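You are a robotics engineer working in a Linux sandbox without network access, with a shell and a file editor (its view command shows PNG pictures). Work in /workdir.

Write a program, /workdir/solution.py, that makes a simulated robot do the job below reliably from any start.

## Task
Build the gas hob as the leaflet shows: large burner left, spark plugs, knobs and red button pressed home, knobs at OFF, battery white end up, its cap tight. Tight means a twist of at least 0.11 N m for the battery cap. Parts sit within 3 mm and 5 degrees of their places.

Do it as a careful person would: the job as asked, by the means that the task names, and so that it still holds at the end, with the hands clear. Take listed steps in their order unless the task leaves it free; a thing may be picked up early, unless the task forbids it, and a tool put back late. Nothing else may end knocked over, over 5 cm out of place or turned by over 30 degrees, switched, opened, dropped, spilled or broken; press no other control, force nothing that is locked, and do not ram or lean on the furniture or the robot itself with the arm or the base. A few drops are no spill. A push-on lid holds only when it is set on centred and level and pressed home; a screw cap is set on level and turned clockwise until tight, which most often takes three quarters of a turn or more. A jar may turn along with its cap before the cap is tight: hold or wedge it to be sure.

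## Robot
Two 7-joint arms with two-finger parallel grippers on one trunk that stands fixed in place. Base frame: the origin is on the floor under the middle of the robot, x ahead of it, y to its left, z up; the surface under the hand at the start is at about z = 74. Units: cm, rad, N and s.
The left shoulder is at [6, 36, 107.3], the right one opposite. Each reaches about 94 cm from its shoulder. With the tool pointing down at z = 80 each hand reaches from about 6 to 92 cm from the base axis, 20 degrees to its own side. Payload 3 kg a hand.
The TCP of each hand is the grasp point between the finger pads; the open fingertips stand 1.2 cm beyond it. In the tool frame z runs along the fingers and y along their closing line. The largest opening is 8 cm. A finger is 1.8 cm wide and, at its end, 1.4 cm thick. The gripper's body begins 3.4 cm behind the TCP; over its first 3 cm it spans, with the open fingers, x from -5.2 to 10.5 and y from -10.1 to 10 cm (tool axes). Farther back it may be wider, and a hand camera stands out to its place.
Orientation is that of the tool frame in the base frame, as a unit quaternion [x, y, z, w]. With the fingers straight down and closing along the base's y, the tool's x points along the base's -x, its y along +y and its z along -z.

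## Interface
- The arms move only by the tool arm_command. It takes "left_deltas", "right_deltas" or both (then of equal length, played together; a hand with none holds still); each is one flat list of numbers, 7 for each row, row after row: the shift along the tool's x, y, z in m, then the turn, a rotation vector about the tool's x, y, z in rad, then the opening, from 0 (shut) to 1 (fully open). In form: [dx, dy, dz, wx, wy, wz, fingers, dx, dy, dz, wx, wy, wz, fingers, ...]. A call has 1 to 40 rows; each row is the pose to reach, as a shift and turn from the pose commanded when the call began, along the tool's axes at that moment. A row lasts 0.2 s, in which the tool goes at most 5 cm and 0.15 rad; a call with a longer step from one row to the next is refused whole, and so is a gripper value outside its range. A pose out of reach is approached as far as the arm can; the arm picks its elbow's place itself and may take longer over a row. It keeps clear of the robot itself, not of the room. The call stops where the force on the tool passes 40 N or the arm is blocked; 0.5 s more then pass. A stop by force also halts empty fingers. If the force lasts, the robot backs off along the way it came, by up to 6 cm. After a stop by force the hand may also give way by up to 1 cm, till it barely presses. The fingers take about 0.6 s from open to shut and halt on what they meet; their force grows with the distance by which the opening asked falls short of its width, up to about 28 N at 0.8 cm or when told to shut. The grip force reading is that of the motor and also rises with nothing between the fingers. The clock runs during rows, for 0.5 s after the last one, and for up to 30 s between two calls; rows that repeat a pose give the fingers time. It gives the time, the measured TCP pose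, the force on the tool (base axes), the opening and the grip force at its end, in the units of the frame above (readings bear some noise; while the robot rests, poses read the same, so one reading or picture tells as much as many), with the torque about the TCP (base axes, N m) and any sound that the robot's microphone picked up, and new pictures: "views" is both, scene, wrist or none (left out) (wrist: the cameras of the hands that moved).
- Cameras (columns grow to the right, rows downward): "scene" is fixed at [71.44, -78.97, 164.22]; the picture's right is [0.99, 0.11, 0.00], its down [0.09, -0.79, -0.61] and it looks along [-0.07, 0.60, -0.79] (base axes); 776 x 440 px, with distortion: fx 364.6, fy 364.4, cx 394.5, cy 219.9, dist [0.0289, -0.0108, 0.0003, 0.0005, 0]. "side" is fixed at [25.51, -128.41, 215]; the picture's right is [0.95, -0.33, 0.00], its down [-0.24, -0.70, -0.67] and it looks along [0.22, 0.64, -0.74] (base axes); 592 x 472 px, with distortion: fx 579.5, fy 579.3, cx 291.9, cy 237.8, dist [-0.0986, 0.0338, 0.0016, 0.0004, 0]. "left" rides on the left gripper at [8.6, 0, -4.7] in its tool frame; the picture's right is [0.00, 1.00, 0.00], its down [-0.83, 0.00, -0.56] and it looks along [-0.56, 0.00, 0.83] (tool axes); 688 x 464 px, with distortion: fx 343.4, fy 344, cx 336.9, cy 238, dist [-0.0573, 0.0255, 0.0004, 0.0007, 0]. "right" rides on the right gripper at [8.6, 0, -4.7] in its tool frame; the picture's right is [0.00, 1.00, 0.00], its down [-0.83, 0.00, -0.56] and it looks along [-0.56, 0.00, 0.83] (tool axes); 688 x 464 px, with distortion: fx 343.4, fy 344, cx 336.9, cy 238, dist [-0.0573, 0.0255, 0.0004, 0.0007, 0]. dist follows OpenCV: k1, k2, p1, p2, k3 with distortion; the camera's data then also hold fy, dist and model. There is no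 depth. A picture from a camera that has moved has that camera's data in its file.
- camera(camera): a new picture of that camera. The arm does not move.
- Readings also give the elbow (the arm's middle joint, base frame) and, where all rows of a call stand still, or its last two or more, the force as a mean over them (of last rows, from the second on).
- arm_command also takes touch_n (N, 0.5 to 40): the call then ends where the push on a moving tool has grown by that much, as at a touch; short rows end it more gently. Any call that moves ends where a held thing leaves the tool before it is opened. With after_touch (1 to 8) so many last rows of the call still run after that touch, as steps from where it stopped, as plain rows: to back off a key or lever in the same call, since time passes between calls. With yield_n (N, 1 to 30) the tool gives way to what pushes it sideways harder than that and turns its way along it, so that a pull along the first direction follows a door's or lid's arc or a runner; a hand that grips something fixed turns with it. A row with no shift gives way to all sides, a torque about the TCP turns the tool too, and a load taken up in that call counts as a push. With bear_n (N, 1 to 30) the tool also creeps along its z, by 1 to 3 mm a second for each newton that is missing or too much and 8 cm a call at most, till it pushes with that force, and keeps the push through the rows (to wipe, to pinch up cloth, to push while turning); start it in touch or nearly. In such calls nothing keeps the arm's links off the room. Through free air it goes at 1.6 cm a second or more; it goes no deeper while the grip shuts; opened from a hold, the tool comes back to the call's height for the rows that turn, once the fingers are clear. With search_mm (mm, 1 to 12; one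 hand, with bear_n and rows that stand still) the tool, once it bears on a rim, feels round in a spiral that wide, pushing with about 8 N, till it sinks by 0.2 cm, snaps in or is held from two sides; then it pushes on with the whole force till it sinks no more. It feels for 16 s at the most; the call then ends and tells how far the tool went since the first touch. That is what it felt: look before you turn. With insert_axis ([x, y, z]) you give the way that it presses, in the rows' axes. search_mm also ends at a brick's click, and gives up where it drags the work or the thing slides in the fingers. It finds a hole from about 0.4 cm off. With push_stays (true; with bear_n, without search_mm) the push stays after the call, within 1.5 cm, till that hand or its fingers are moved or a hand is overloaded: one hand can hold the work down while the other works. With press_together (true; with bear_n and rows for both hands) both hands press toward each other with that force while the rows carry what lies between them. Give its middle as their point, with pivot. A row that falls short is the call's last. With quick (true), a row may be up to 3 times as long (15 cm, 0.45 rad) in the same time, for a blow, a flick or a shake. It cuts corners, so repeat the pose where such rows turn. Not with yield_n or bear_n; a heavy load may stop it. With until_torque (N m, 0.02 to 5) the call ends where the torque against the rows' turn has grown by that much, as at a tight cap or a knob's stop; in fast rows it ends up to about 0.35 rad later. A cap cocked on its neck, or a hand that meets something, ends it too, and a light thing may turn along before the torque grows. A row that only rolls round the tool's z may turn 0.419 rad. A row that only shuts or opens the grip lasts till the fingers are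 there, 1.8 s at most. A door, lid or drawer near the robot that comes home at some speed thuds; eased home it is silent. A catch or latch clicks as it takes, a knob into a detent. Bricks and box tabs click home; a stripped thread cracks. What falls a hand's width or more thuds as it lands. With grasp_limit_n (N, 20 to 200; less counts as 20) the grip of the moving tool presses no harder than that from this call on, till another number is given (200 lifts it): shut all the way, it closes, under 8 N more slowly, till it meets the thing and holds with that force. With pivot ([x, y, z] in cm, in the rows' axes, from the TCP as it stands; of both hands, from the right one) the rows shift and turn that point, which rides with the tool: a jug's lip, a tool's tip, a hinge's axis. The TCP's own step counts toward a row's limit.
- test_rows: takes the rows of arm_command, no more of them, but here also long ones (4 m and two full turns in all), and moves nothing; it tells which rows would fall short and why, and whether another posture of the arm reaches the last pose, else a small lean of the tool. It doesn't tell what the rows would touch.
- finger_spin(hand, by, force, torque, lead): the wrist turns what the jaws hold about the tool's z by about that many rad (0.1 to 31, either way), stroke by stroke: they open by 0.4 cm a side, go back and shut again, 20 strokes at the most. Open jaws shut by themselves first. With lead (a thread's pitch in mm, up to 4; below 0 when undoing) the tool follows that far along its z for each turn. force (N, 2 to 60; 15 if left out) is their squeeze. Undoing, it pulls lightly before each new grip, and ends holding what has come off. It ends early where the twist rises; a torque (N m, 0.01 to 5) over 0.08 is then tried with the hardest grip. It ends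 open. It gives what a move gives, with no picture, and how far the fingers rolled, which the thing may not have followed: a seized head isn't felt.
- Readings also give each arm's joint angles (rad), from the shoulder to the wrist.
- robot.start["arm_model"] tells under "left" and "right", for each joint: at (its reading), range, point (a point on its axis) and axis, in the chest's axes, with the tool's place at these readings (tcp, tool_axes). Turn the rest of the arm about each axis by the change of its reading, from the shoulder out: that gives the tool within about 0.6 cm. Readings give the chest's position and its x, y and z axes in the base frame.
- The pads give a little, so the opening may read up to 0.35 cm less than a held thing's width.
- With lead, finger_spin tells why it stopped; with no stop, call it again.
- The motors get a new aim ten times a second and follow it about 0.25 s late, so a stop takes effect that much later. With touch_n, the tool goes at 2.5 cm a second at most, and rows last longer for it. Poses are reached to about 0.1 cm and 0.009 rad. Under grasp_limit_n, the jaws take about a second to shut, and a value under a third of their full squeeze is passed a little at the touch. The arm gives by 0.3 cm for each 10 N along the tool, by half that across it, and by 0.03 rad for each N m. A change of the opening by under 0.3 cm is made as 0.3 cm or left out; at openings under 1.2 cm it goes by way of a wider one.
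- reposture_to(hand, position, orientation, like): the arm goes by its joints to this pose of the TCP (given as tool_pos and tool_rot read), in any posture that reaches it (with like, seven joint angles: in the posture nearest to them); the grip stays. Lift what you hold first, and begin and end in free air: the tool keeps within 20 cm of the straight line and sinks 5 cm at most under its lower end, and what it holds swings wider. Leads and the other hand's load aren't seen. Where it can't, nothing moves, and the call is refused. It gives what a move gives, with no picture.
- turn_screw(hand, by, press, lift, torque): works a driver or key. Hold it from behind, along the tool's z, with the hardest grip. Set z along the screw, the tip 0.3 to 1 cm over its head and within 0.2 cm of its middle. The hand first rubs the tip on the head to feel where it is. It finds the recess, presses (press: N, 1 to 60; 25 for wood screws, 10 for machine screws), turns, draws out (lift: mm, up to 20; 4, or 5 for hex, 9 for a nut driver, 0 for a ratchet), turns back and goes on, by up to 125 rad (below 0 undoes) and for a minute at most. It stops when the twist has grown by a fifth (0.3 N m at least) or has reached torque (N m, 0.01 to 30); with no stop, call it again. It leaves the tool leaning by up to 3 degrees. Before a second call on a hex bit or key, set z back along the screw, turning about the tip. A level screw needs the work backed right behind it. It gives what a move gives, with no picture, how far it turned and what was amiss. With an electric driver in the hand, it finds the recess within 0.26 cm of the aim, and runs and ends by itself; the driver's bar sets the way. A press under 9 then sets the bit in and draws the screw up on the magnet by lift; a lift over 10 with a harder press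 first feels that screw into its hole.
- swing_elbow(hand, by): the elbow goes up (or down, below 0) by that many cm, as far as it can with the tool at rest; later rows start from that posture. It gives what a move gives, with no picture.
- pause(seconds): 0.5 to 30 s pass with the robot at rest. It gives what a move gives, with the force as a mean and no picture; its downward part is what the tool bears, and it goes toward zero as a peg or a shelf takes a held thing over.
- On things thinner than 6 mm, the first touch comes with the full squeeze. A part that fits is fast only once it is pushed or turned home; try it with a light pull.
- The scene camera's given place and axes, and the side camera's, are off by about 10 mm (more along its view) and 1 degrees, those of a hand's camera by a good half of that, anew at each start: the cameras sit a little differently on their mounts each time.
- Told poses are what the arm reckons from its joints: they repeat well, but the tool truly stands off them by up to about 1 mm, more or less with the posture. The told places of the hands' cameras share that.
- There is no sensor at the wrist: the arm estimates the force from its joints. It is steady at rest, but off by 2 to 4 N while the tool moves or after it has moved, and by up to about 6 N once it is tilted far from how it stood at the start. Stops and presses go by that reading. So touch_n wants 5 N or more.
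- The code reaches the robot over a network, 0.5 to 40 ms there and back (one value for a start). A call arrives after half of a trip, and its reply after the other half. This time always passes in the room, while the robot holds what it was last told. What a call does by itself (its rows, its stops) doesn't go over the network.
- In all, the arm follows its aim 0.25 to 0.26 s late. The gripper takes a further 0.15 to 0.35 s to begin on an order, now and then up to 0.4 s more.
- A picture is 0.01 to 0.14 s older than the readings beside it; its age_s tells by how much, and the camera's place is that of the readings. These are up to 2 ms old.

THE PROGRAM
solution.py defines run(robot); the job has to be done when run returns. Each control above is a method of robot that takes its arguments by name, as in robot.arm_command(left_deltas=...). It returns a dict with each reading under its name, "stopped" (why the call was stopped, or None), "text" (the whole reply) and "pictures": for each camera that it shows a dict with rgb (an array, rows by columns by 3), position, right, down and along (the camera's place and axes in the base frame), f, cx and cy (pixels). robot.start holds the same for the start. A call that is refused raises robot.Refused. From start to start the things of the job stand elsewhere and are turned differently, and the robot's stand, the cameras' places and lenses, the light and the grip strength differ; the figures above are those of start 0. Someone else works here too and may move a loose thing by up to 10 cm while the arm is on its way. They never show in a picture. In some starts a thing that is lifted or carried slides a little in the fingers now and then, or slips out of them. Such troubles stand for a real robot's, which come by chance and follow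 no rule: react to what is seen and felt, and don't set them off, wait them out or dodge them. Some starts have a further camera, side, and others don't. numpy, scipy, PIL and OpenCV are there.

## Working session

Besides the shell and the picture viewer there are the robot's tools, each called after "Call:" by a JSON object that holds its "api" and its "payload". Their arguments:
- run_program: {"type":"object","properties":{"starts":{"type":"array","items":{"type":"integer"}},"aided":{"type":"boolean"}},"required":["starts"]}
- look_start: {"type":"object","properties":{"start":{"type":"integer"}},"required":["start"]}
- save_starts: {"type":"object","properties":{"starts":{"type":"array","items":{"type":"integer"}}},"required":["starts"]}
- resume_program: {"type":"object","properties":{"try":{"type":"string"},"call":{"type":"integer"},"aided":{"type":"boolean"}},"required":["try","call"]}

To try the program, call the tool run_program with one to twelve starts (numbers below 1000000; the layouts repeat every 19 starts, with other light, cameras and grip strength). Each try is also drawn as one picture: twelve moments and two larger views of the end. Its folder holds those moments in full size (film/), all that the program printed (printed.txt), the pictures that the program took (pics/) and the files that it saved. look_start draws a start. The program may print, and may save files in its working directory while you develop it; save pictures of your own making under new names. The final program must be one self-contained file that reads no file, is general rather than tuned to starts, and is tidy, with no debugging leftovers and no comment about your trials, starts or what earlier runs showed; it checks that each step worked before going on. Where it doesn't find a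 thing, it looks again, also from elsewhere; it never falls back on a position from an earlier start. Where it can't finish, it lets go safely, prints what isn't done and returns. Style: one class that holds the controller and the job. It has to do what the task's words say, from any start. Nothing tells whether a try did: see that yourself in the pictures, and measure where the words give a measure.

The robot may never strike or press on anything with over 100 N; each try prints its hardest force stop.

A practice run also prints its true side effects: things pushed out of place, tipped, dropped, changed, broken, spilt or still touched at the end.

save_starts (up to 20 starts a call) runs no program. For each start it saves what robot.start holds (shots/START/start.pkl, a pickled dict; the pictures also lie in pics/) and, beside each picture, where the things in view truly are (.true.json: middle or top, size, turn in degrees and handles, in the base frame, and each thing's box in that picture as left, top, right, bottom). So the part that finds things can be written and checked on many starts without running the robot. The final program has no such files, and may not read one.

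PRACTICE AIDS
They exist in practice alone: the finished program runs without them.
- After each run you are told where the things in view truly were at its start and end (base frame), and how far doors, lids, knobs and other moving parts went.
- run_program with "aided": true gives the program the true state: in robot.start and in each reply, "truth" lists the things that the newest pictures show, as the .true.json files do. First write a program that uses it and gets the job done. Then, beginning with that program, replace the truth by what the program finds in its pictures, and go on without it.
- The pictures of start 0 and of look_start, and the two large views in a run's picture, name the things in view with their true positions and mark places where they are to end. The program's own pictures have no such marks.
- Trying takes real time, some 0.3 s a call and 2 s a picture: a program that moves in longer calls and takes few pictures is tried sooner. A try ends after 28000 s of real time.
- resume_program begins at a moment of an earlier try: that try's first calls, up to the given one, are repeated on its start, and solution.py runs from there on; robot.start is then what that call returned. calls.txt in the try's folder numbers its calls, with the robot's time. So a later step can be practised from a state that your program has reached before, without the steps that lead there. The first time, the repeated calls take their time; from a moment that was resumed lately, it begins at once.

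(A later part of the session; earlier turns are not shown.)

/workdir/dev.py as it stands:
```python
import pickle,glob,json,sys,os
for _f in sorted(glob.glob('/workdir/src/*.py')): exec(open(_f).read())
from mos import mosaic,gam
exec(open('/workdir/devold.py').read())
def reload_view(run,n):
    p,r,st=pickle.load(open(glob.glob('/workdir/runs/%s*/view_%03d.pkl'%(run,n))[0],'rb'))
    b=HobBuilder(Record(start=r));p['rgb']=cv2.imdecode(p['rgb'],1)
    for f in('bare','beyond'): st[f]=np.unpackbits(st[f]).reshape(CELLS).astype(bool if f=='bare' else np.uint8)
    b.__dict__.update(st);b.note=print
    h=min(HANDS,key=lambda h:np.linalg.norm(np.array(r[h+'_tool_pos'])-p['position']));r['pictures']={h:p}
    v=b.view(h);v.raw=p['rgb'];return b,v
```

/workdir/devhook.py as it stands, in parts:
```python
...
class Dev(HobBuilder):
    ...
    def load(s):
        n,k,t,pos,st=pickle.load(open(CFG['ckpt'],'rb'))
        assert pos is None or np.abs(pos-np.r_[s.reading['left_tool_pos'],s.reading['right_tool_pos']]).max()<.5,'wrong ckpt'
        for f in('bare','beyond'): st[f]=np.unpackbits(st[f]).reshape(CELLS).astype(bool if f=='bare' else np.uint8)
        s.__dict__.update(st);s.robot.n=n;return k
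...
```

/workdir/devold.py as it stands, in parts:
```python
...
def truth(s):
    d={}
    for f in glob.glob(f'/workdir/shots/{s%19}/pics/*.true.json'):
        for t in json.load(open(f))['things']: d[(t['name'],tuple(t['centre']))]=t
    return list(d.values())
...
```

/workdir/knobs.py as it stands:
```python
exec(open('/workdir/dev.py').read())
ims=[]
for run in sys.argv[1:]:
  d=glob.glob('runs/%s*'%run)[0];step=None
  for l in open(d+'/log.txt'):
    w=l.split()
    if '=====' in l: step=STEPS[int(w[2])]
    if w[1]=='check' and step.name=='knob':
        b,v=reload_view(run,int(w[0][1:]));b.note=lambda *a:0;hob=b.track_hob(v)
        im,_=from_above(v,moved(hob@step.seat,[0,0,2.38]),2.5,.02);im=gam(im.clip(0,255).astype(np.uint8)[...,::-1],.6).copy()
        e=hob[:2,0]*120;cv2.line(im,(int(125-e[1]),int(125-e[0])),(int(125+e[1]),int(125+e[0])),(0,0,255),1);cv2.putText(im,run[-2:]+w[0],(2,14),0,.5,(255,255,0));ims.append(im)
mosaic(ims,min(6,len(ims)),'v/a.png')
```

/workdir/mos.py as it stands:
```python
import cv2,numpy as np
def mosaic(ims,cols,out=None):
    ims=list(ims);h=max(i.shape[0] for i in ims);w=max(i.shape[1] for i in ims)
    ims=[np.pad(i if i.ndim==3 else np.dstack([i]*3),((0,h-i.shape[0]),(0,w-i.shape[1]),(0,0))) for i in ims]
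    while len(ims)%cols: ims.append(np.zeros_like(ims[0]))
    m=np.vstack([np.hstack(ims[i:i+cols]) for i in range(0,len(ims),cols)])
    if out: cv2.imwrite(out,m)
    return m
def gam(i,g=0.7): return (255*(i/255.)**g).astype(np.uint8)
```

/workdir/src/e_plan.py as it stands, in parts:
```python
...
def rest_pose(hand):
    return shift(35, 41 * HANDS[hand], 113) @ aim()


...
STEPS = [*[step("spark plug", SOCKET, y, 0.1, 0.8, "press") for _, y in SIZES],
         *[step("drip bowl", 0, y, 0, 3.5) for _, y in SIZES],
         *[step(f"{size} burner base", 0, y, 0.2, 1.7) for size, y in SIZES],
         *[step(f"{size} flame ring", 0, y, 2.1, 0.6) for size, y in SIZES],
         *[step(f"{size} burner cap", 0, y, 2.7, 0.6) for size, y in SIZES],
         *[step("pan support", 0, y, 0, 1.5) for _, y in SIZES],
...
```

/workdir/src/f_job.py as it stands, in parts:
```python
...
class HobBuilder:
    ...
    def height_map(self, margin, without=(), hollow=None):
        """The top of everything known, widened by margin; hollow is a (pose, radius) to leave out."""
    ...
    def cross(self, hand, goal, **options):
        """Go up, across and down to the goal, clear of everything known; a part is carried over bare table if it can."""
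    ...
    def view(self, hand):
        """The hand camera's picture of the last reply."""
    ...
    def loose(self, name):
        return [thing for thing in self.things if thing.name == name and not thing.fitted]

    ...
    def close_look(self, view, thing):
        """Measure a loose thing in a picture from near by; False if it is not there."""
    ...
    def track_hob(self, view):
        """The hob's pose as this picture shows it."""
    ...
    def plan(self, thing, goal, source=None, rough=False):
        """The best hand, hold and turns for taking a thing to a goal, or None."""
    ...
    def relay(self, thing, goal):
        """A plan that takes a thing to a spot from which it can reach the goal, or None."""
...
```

Call:
{"api": "run_program", "payload": {"starts": [27,28]}}

```text
start 27: the program ran to its end; ended at 766 s after 354 calls; force stops 0; side effects: none; picture: runs/027_start27/film.png
truly, at the start (base frame, cm): gas hob middle [69.0, -8.9, 78.2], turned -91.0 degrees; drip bowl middle [52.8, 21.0, 74.7], turned -95.0 degrees; large burner base middle [41.4, -55.2, 75.2], turned -29.0 degrees; large flame ring middle [61.1, 42.7, 74.5], turned 128.0 degrees; large burner cap middle [49.7, -58.0, 74.6], turned -3.0 degrees; pan support middle [77.5, 21.3, 76.7], turned -79.0 degrees; knob bezel middle [38.5, 16.9, 74.4], turned -32.0 degrees; drip bowl middle [49.2, -38.2, 74.7], turned -14.0 degrees; small burner base middle [45.8, 35.1, 75.2], turned -94.0 degrees; small flame ring middle [72.5, -54.6, 74.5], turned 155.0 degrees; small burner cap middle [54.2, 31.5, 74.6], turned -163.0 degrees; pan support middle [69.8, -40.9, 76.7], turned -157.0 degrees; knob bezel middle [42.9, -17.3, 74.4], turned 6.0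 degrees; igniter battery middle [50.3, 6.3, 76.5], turned -97.0 degrees; spark plug middle [50.9, -3.4, 76.1], turned -83.0 degrees; hob knob middle [41.6, -2.2, 75.2], turned 86.0 degrees
truly, at the end (base frame, cm): gas hob middle [69.0, -8.9, 78.2], turned -91.0 degrees; drip bowl middle [70.9, -0.2, 80.9], turned -92.0 degrees; large burner base middle [70.9, -0.2, 81.6], turned 44.0 degrees; large flame ring middle [70.8, -0.2, 82.9], turned 96.0 degrees; large burner cap middle [70.9, -0.1, 83.5], turned 56.0 degrees; pan support middle [70.8, -0.2, 82.9], turned -92.0 degrees; knob bezel middle [60.1, -17.5, 80.6], turned -77.0 degrees; drip bowl middle [70.5, -17.8, 80.9], turned -91.0 degrees; small burner base middle [70.4, -17.8, 81.6], turned -96.0 degrees; small flame ring middle [70.5, -17.8, 82.9], turned -161.0 degrees; small burner cap middle [70.5, -17.8, 83.5], turned 149.0 degrees; pan support middle [70.4, -17.7, 82.9], turned 178.0 degrees; knob bezel middle [60.5, 0.2, 80.6], turned -11.0 degrees; igniter battery middle [60.2, -8.8, 78.9], turned -69.0 degrees; spark plug middle [74.1, -17.9, 81.9], turned -92.0 degrees; hob knob middle [60.5, 0.1, 82.3], turned -92.0 degrees

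start 28: the program ran to its end; ended at 922 s after 374 calls; force stops 0; side effects: none; picture: runs/027_start28/film.png
truly, at the start (base frame, cm): gas hob middle [67.8, 4.8, 78.2], turned -91.0 degrees; drip bowl middle [47.5, 36.9, 74.7], turned -112.0 degrees; large burner base middle [65.9, -49.7, 75.2], turned -82.0 degrees; large flame ring middle [80.1, 55.3, 74.5], turned -37.0 degrees; large burner cap middle [50.1, -42.5, 74.6], turned 41.0 degrees; pan support middle [68.7, 33.9, 76.7], turned -84.0 degrees; knob bezel middle [51.3, 18.2, 74.4], turned 180.0 degrees; drip bowl middle [46.9, -21.7, 74.7], turned -24.0 degrees; small burner base middle [48.6, 48.6, 75.2], turned 9.0 degrees; small flame ring middle [79.9, -44.4, 74.5], turned -105.0 degrees; small burner cap middle [57.3, 50.3, 74.6], turned 0.0 degrees; pan support middle [68.2, -28.9, 76.7], turned -78.0 degrees; knob bezel middle [49.4, -4.2, 74.4], turned 81.0 degrees; igniter battery middle [45.4, 7.1, 76.5], turned 96.0 degrees; spark plug middle [47.2, 11.7, 76.1], turned -74.0 degrees; hob knob middle [43.2, 25.0, 75.2], turned -45.0 degrees
truly, at the end (base frame, cm): gas hob middle [67.8, 4.8, 78.2], turned -91.0 degrees; drip bowl middle [69.5, 13.5, 80.9], turned -91.0 degrees; large burner base middle [69.6, 13.7, 81.6], turned -37.0 degrees; large flame ring middle [69.5, 13.6, 82.9], turned -68.0 degrees; large burner cap middle [69.6, 13.6, 83.5], turned 101.0 degrees; pan support middle [69.6, 13.6, 82.9], turned -91.0 degrees; knob bezel middle [59.2, 13.7, 80.6], turned 164.0 degrees; drip bowl middle [69.3, -4.0, 80.9], turned -91.0 degrees; small burner base middle [69.2, -4.0, 81.6], turned -35.0 degrees; small flame ring middle [69.1,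 -4.0, 82.9], turned -75.0 degrees; small burner cap middle [69.1, -4.0, 83.5], turned -39.0 degrees; pan support middle [69.3, -4.0, 82.9], turned -91.0 degrees; knob bezel middle [59.0, -3.8, 80.6], turned 79.0 degrees; igniter battery middle [59.0, 5.0, 78.9], turned 137.0 degrees; spark plug middle [73.2, 13.6, 81.9], turned -60.0 degrees; hob knob middle [59.1, 13.7, 82.3], turned -91.0 degrees
Setback: the small burner cap slipped out of the fingers
Setback: the pan support slipped out of the fingers
Setback: the hand met something at the pan support
```

```bash
cd /workdir && python3 lg.py 027 70 && python3 knobs.py 027_start27 027_start28; grep -c "heard: snap" runs/027*/log.txt
```

```text
----- 027_start27
#52 ===== 2 drip bowl wall 193
#63 lowered [ 0.07 -0.01  1.48] [-0.8, 0.5, -1.7]
#130 ===== 8 large burner cap wall 415
#142 lowered [0.03 0.01 0.42] [-0.2, 0.0, -0.6]
#146 check 0.77 [-0.04  0.04  0.03] [ 0.3 -2.5  0. ]
#195 ===== 13 bezel wall 593
#206 lowered [-0.03 -0.03  0.56] [-1.9, 0.2, 0.2]
#224 ===== 15 knob wall 678
#235 sighted knob 1.0 [ 52.1 -35.8  74. ]
#237 examined knob [ 52.5 -35.7  74.8] 2.09 142.06 [(np.float64(0.85), 142, array([ 52.1, -35.8,  75.3]), 1)] [(np.float64(0.31), -37, array([ 51.3, -35.1,  76.2]), 132), (np.float64(0.32), 
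last: #336 ===== 18 red button wall 1079
----- 027_start28

#21 missing ['battery']
#143 ===== 9 small burner cap wall 474
   #152 arm_command {'views': 'wrist'} stopped in row 3 (left hand): the held thing left the tool
#152 SETBACK the small burner cap slipped out of the fingers
#153 stock knob 0.48
#153 sighted small burner cap 1.05 [58.4 48.9 74. ]
#155 examined small burner cap [58.4 48.9 74.8] 2.23 83.0 [(np.float64(0.9), 83, array([58.3, 48.9, 74.7]), 0)] []
#164 lowered [ 0.1  -0.04  0.45] [0.1, -2.5, 2.3]
   #166 arm_command {'bear_n': 8, , 'search_mm': 3} the left tool went since the first touch: [-0.26, 0.09, -0.53] | stopped in row 5 (left hand): it sank and bears again, or is held from tw
#166 searched [-0.27  0.12 -0.08] [2.1, -2.5, 2.4]
#168 check 0.93 [-0.18 -0.12  0.01] [ 0.1 -0.7 -0. ]
#179 ===== 11 pan support wall 623
   #186 arm_command {} stopped in row 2 (right hand): the held thing left the tool
#186 SETBACK the pan support slipped out of the fingers
#187 sighted pan support 1.0 [ 68.1 -28.6  74. ]
#189 examined pan support [ 68.1 -28.7  74.8] 5.82 372.31 [(np.float64(0.82), 372, array([ 68.1, -28.6,  76.7]), 0)] [(np.float64(0.11), -141, array([69.4, -4. , 82.9]), 0)]
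#194 SETBACK the hand met something at the pan support
#195 sighted pan support 0.92 [ 60.7 -33.7  74. ]
#197 examined pan support [ 60.6 -33.7  74.8] 5.82 366.24 [(np.float64(0.81), 366, array([ 60.7, -33.7,  76.7]), 0)] []
#235 ===== 14 knob wall 862
#244 lowered [0.01 0.03 1.01] [-1.7, 1.0, 1.2]
#269 ===== 16 battery wall 956
#272 examined battery [69.5  4.8 81.1] 7 0 [(np.float64(0.31), -18, array([66.9,  2.4, 80.2]), 90)] [(np.float64(0.31), -18, array([66.9,  2.4, 80.2]), 90), (np.float64(0.31), -18, array([62
#273 sighted battery 0.84 [45.4  7.1 74. ]
#273 sighted bezel 0.65 [ 88.8 -22.4  74. ]
#275 examined battery [43.6  6.4 74.8] 2.9 0 [(np.float64(0.43), -5, array([45.5,  7.1, 76.5]), 10)] [(np.float64(0.43), -5, array([45.5,  7.1, 76.5]), 10), (np.float64(0.3), -42, array([46.
#278 sighted battery 0.96 [45.5  7.1 74. ]
#280 examined battery [45.7  6.5 74.8] 2.13 77.01 [(np.float64(0.68), 77, array([45.5,  7. , 76.5]), 1)] [(np.float64(0.67), 61, array([45.5,  7. , 76.4]), 179), (np.float64(0.36), -22, arra
last: #357 ===== 18 red button wall 1252
runs/027_start27/log.txt:5
runs/027_start28/log.txt:5
```

View /workdir/runs/027_start28/film.png

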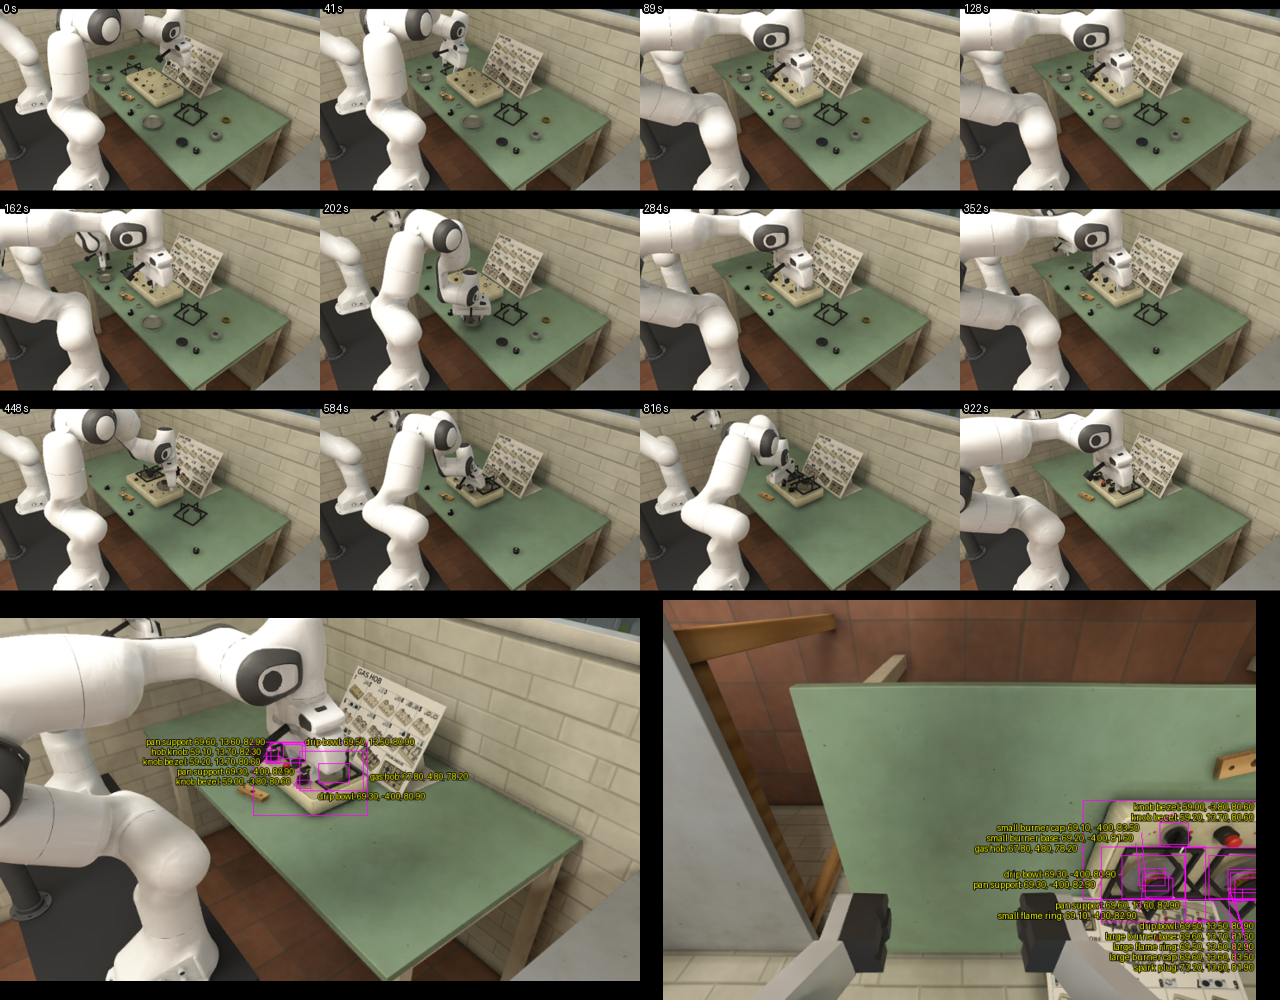

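View /workdir/v/a.png

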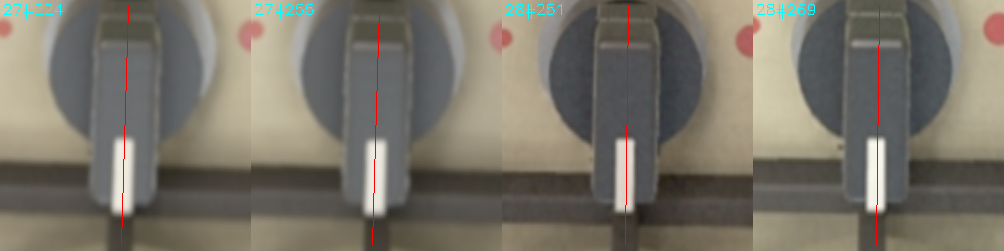

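```bash
cd /workdir && sed -n '/===== 11 /,/===== 12 /p' runs/027_start28/log.txt | cut -c1-260; sed -n '/===== 17 /,$p' runs/027_start28/log.txt | cut -c1-200; sed -n '/===== 15 /,/===== 16 /p' runs/027_start27/log.txt | cut -c1-260; cat runs/027_start28/calls.txt | sed -n '180,200p' | cut -c1-200
```

```text
#179 ===== 11 pan support wall 623
#179 plan pan support right 0.4 [ 65. -29.  80.  12.  -0.   0.] [66. -4. 86. -1. -0.  0.]
#181 close look 0.9 [ 0.07 -0.05  0.  ] 0.02
#185 gripped 0.59 [0.01 0.01 0.01] [-0.2, -0.3, 1.3]
   #186 arm_command {} stopped in row 2 (right hand): the held thing left the tool; the commanded pose is now the measured one
#186 SETBACK the pan support slipped out of the fingers
#187 stock battery cap 0.85
#187 sighted pan support 1.0 [ 68.1 -28.6  74. ]
#189 examined pan support [ 68.1 -28.7  74.8] 5.82 372.31 [(np.float64(0.82), 372, array([ 68.1, -28.6,  76.7]), 0)] [(np.float64(0.11), -141, array([69.4, -4. , 82.9]), 0)]
#189 plan pan support right 0.4 [ 65. -29.  80.  12.  -0.   0.] [66. -4. 86. -1. -0.  0.]
#190 close look 0.9 [0.06 0.01 0.  ] 0.02
   #192 arm_command {'touch_n': 10} stopped in row 4 (right hand): the force on the tool changed by as much as was asked; the commanded pose now lies on the row's line, as far along as the tool got
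   #193 arm_command {'touch_n': 10} stopped in row 3 (right hand): the force on the tool changed by as much as was asked; the commanded pose now lies on the row's line, as far along as the tool got
   #194 arm_command {'touch_n': 10} stopped in row 3 (right hand): the force on the tool changed by as much as was asked; the commanded pose now lies on the row's line, as far along as the tool got
#194 SETBACK the hand met something at the pan support
#195 stock battery cap 0.84
#195 sighted pan support 0.92 [ 60.7 -33.7  74. ]
#197 examined pan support [ 60.6 -33.7  74.8] 5.82 366.24 [(np.float64(0.81), 366, array([ 60.7, -33.7,  76.7]), 0)] []
#197 plan pan support right 0.41 [ 58. -35.  80.  22.  -0.   0.] [66. -4. 86. -1. -0.  0.]
#198 close look 0.91 [ 0.05 -0.04  0.  ] 0.03
#203 gripped 0.59 [0.02 0.03 0.02] [-0.9, 0.3, 1.6]
#205 held 0.8 0.8 [ 0.03  0.04 -0.02] [ 0.  -0.  -0.2]
#205 hob 0.75 311 [-0.07  0.12 -0.01] 0.13
#207 lowered [ 0.01 -0.06 -0.02] [-0.4, 0.1, 1.0]
#208 opened [-0.05  0.12 -0.11] [-0.3, 0.0, 1.5]
#209 hob 0.81 409 [-0.08  0.15 -0.01] 0.12
#209 check 0.84 [-0.03  0.02 -0.05] [-0.1  0.   0.1]
#209 ===== 12 bezel wall 790
#291 ===== 17 battery cap wall 1064
#291 plan battery cap right 0.41 [ 52. -51.  76. -15.  -0.   0.] [59.  5. 83. -1. -0.  0.]
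#293 elbow left 13.53 [-13.11, 40.59, 133.41]
#294 close look 0.92 [ 0.01 -0.05  0.  ] 0.0
#299 gripped 2.92 [0.03 0.04 0.04] [-0.8, -1.4, 0.0]
#301 held 0.87 0.87 [ 0.02  0.03 -0.02] [ 0.1 -1.   0. ]
#301 hob 0.72 142 [-0.01  0.14  0.  ] 0.0
   #303 arm_command {'touch_n': 10} stopped in row 6 (right hand): the force on the tool changed by as much as was asked; the commanded pose now lies on the row's line, as far along as the tool got
#303 lowered [-0.08 -0.02 -0.01] [-1.1, -0.5, 3.3]
#305 opened [-0.04  0.08  0.42] [-1.0, 0.1, 0.4]
#306 hob 0.8 121 [-0.07  0.15 -0.  ] -0.03
#312 stroke 2.4 -0.02 [-1.9, -5.0, 0.4]
#318 stroke 4.8 0.12 [1.6, -1.1, 0.6]
#322 stroke 7.2 0.0 [-0.4, -4.6, 0.9]
#326 stroke 9.61 0.03 [0.6, -2.7, -0.5]
#330 stroke 12.01 0.04 [2.5, -1.2, -0.2]
#334 stroke 14.42 0.0 [2.1, -1.8, -0.4]
#340 stroke 16.82 0.08 [1.6, -1.0, -1.0]
   #344 arm_command {'until_torque': 0.33} stopped in row 13 (right hand): the torque grew by the amount asked; the commanded pose is now the measured one
#345 stroke 18.37 0.31 [0.2, -0.1, -0.4]
   #349 arm_command {'until_torque': 0.33} stopped in row 3 (right hand): the torque grew by the amount asked; the commanded pose is now the measured one
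#350 stroke 18.55 0.22 [0.0, -1.2, 0.0]
   #354 arm_command {'until_torque': 0.33} stopped in row 3 (right hand): the torque grew by the amount asked; the commanded pose is now the measured one
#355 stroke 18.89 0.25 [-0.4, 1.0, -0.3]
#357 hob 0.78 118 [-0.03  0.2   0.  ] 0.01
#357 check 0.91 [-0.05 -0.04  0.01] [ 0.3 -0.4  0. ]
#357 ===== 18 red button wall 1252
#357 plan red button left 0.26 [41. 47. 75. 15. -0.  0.] [ 59.   5.  83. -31.  -0.   0.]
#359 close look 0.99 [0.08 0.04 0.  ] 0.0
#363 gripped 1.99 [-0.02 -0.02  0.  ] [-1.5, -3.5, 0.4]
#365 held 0.93 0.93 [0.05 0.01 0.01] [ 0.  -0.3 -0. ]
#365 hob 0.77 76 [0.06 0.01 0.  ] -0.0
   #367 arm_command {'touch_n': 10} heard: snap
#367 lowered [-0.1   0.02 -0.02] [-1.5, -1.8, 3.6]
#368 bear 12 [ 0.    0.   -0.01] [-5.0, 0.7, 13.4]
#368 pressed [-0.1   0.02 -0.03] [-5.0, 0.7, 13.4]
#371 opened [-0.    0.02 -0.15] [-0.9, -2.4, 0.8]
#372 hob 0.78 212 [ 0.01  0.   -0.  ] -0.05
#372 check 0.99 [-0.04 -0.04  0.03] [-0. -0. -0.]
#374 elbow left 10.22 [-13.0, 40.48, 133.5]
#224 ===== 15 knob wall 678
#224 plan knob right 2.22 [ 49. -19.  75.  -5.  -0.   0.] [ 52. -36.  75. -75.  -0.   0.]
#225 close look 0.85 [0.02 0.05 0.  ] 0.14
#228 gripped 3.47 [-0.03 -0.04 -0.02] [0.7, -0.7, 0.7]
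#231 lowered [ 0.02  0.04 -0.  ] [-2.9, 1.1, 5.7]
#233 opened [0.02 0.04 0.01] [-2.4, 0.9, 2.2]
#235 stock block 0.97
#235 stock battery cap 0.63
#235 sighted knob 1.0 [ 52.1 -35.8  74. ]
#237 examined knob [ 52.5 -35.7  74.8] 2.09 142.06 [(np.float64(0.85), 142, array([ 52.1, -35.8,  75.3]), 1)] [(np.float64(0.31), -37, array([ 51.3, -35.1,  76.2]), 132), (np.float64(0.32), -38, array([ 51.4, -34.8,  76.3]), 109)]
#237 plan knob right 0.29 [ 52. -36.  76.  -0.  -0.   0.] [ 60. -18.  83.  -2.  -0.   0.]
#238 close look 0.92 [ 0.06 -0.01  0.  ] 1.16
#245 gripped 1.26 [0.04 0.   0.04] [-2.3, -0.2, 1.3]
#247 held 0.86 0.86 [-0.06  0.02 -0.02] [ 0.1 -0.9 -0.3]
#247 hob 0.63 273 [0.06 0.1  0.  ] 0.04
#249 lowered [ 0.09 -0.01  0.09] [-2.4, -0.1, 7.0]
#250 bear 12 [-0.01  0.03 -0.01] [-1.9, -1.3, 10.5]
   #251 arm_command {'bear_n': 20, 'insert_axis': [-0.01003084028531013, -0.0018294237315245702, 0.9999480163748422]} heard: snap
#251 bear 20 [-0.08  0.03 -0.13] [-2.9, -2.0, 17.5]
#251 pressed [ 0.03  0.03 -0.04] [-2.9, -2.0, 17.5]
#254 opened [ 0.09  0.12 -0.05] [-0.2, -0.3, 0.5]
#255 hob 0.74 272 [0.1  0.12 0.  ] 0.04
#255 check 0.92 [-0.    0.01 -0.  ] [-0.5 -0.5 -1.6]
#255 ===== 16 battery wall 784
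180 427.4 s arm_command
181 431.0 s arm_command
182 432.6 s arm_command
183 433.3 s arm_command
184 434.6 s arm_command
185 436.0 s arm_command
186 437.1 s arm_command
187 439.7 s arm_command
188 444.2 s arm_command
189 447.9 s arm_command
190 478.4 s arm_command
191 479.9 s arm_command
192 481.2 s arm_command
193 482.3 s arm_command
194 483.3 s arm_command
195 486.1 s arm_command
196 490.1 s arm_command
197 493.9 s arm_command
198 524.9 s arm_command
199 526.4 s arm_command
200 527.1 s arm_command
```

```bash
cd /workdir
cat > prof.py <<'E'
from dev import *
import cProfile,pstats,time
n=sorted(int(f[-7:-4]) for f in glob.glob('runs/027_start27/view_*.pkl'))
print(n)
b,v=reload_view('027_start27',133 if 133 in n else [k for k in n if k>130][0])
b.move=lambda *a,**k:True
S=STEPS[8];th=b.loose(S.name)[0];goal=b.hob@S.seat
def T(l,f):
    t=time.process_time();r=f();print(l,round(time.process_time()-t,2));return r
p=T('plan',lambda:b.plan(th,goal))
T('cross',lambda:b.cross('left',rest_pose('left')))
T('close',lambda:b.close_look(v,th))
T('hm',lambda:b.height_map(1.5))
T('trackhob',lambda:b.track_hob(v))
T('view',lambda:b.view(v.hand) if 0 else 0)
S=STEPS[14];T('plan knob',lambda:[b.plan(t,b.hob@S.seat) for t in b.loose('knob')])
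T('relay knob',lambda:b.relay(b.loose('knob')[0],b.hob@S.seat))
E
python3 prof.py; nproc; uptime
```

```text
[2, 3, 4, 5, 6, 7, 8, 9, 10, 11, 13, 14, 15, 16, 17, 18, 19, 20, 21, 23, 29, 37, 38, 44, 52, 54, 60, 66, 68, 74, 78, 79, 84, 90, 92, 100, 104, 105, 112, 116, 119, 125, 130, 132, 140, 146, 149, 154, 160, 161, 167, 171, 174, 179, 185, 186, 191, 195, 196, 204, 210, 211, 216, 224, 225, 234, 235, 236, 237, 238, 247, 255, 258, 265, 270, 273, 278, 284, 336, 338, 345, 353]
plan 0.33
cross 0.08
close look 0.9453210215908587 [-0.02 -0.02  0.  ] 1.5535948747121485e-09
close 0.16
hm 0.03
hob 0.0 0 [0. 0. 0.] 0.0
trackhob 0.1
view 0.0
plan knob 0.6
relay knob 4.98
2
 14:08:41 up  4:26,  0 users,  load average: 0.00, 0.09, 0.11
```

```bash
cd /workdir && cat > bat.py <<'E'
from dev import *
I=[]
for s in range(19):
    best=None
    for f in glob.glob('shots/%d/**/*.true.json'%s,recursive=True):
        T=json.load(open(f))
        T=T if isinstance(T,list) else T.get('things',T)
        for t in T:
            if 'battery' in t.get('name','') and 'cap' not in t['name']:
                bx=[v for k,v in t.items() if 'box' in k][0]
                if best is None or bx[2]-bx[0]>best[0]: best=(bx[2]-bx[0],f,bx)
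    if not best: print(s,'none');continue
    im=cv2.imread(best[1].replace('.true.json','.png'));l,t,r,b=map(int,best[2]);cx,cy=(l+r)//2,(t+b)//2;h=max(r-l,b-t)//2+6
    c=cv2.getRectSubPix(im,(2*h,2*h),(cx,cy));c=cv2.resize(c,(150,150),interpolation=cv2.INTER_CUBIC);cv2.putText(c,str(s)+best[1].split('_')[-1][:5],(2,12),0,.45,(255,255,0));I.append(c)
mosaic(I,7,'v/a.png')
E
python3 bat.py
```

```text
Traceback (most recent call last):
  File "/workdir/bat.py", line 10, in <module>
    bx=[v for k,v in t.items() if 'box' in k][0]
       ~~~~~~~~~~~~~~~~~~~~~~~~~~~~~~~~~~~~~~^^^
IndexError: list index out of range
```

```bash
cd /workdir && ls shots/3 shots/3/pics; python3 -c "
import json,glob
for f in glob.glob('shots/3/**/*.true.json',recursive=True)[:1]: print(json.dumps(json.load(open(f)))[:700])"
```

```text
shots/3:
pics
start.pkl

shots/3/pics:
000_left.json
000_left.png
000_left.true.json
000_right.json
000_right.png
000_right.true.json
000_scene.json
000_scene.png
000_scene.true.json
000_side.json
000_side.png
000_side.true.json
{"time_s": 0.0, "things": [{"name": "gas hob", "centre": [72.1, -15.4, 78.2], "size": [36.0, 23.4, 8.4], "yaw": -81.0, "tilt": 0, "foot_top_z": [74.0, 82.4], "box": [249, 189, 336, 285]}, {"name": "drip bowl", "centre": [53.3, 17.9, 74.7], "size": [10.9, 10.9, 1.4], "yaw": 174.0, "tilt": 0, "foot_top_z": [74.0, 75.4], "box": [172, 200, 180, 212]}, {"name": "large burner base", "centre": [79.1, -59.2, 75.2], "size": [5.2, 5.2, 2.4], "yaw": -159.0, "tilt": 0, "foot_top_z": [74.0, 76.4], "box": [369, 308, 386, 324]}, {"name": "large flame ring", "centre": [64.7, 34.4, 74.5], "size": [5.5, 5.5, 1.1], "yaw": 91.0, "tilt": 0, "foot_top_z": [74.0, 75.1], "box": [196, 160, 203, 170]}, {"name": "larg
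```

```bash
cd /workdir && sed -i "s/if 'battery' in t.get('name','') and 'cap' not in t\['name'\]:/if 'battery' in t.get('name','') and 'cap' not in t['name'] and 'box' in t:/" bat.py && python3 bat.py
```

```text
(no output)
```

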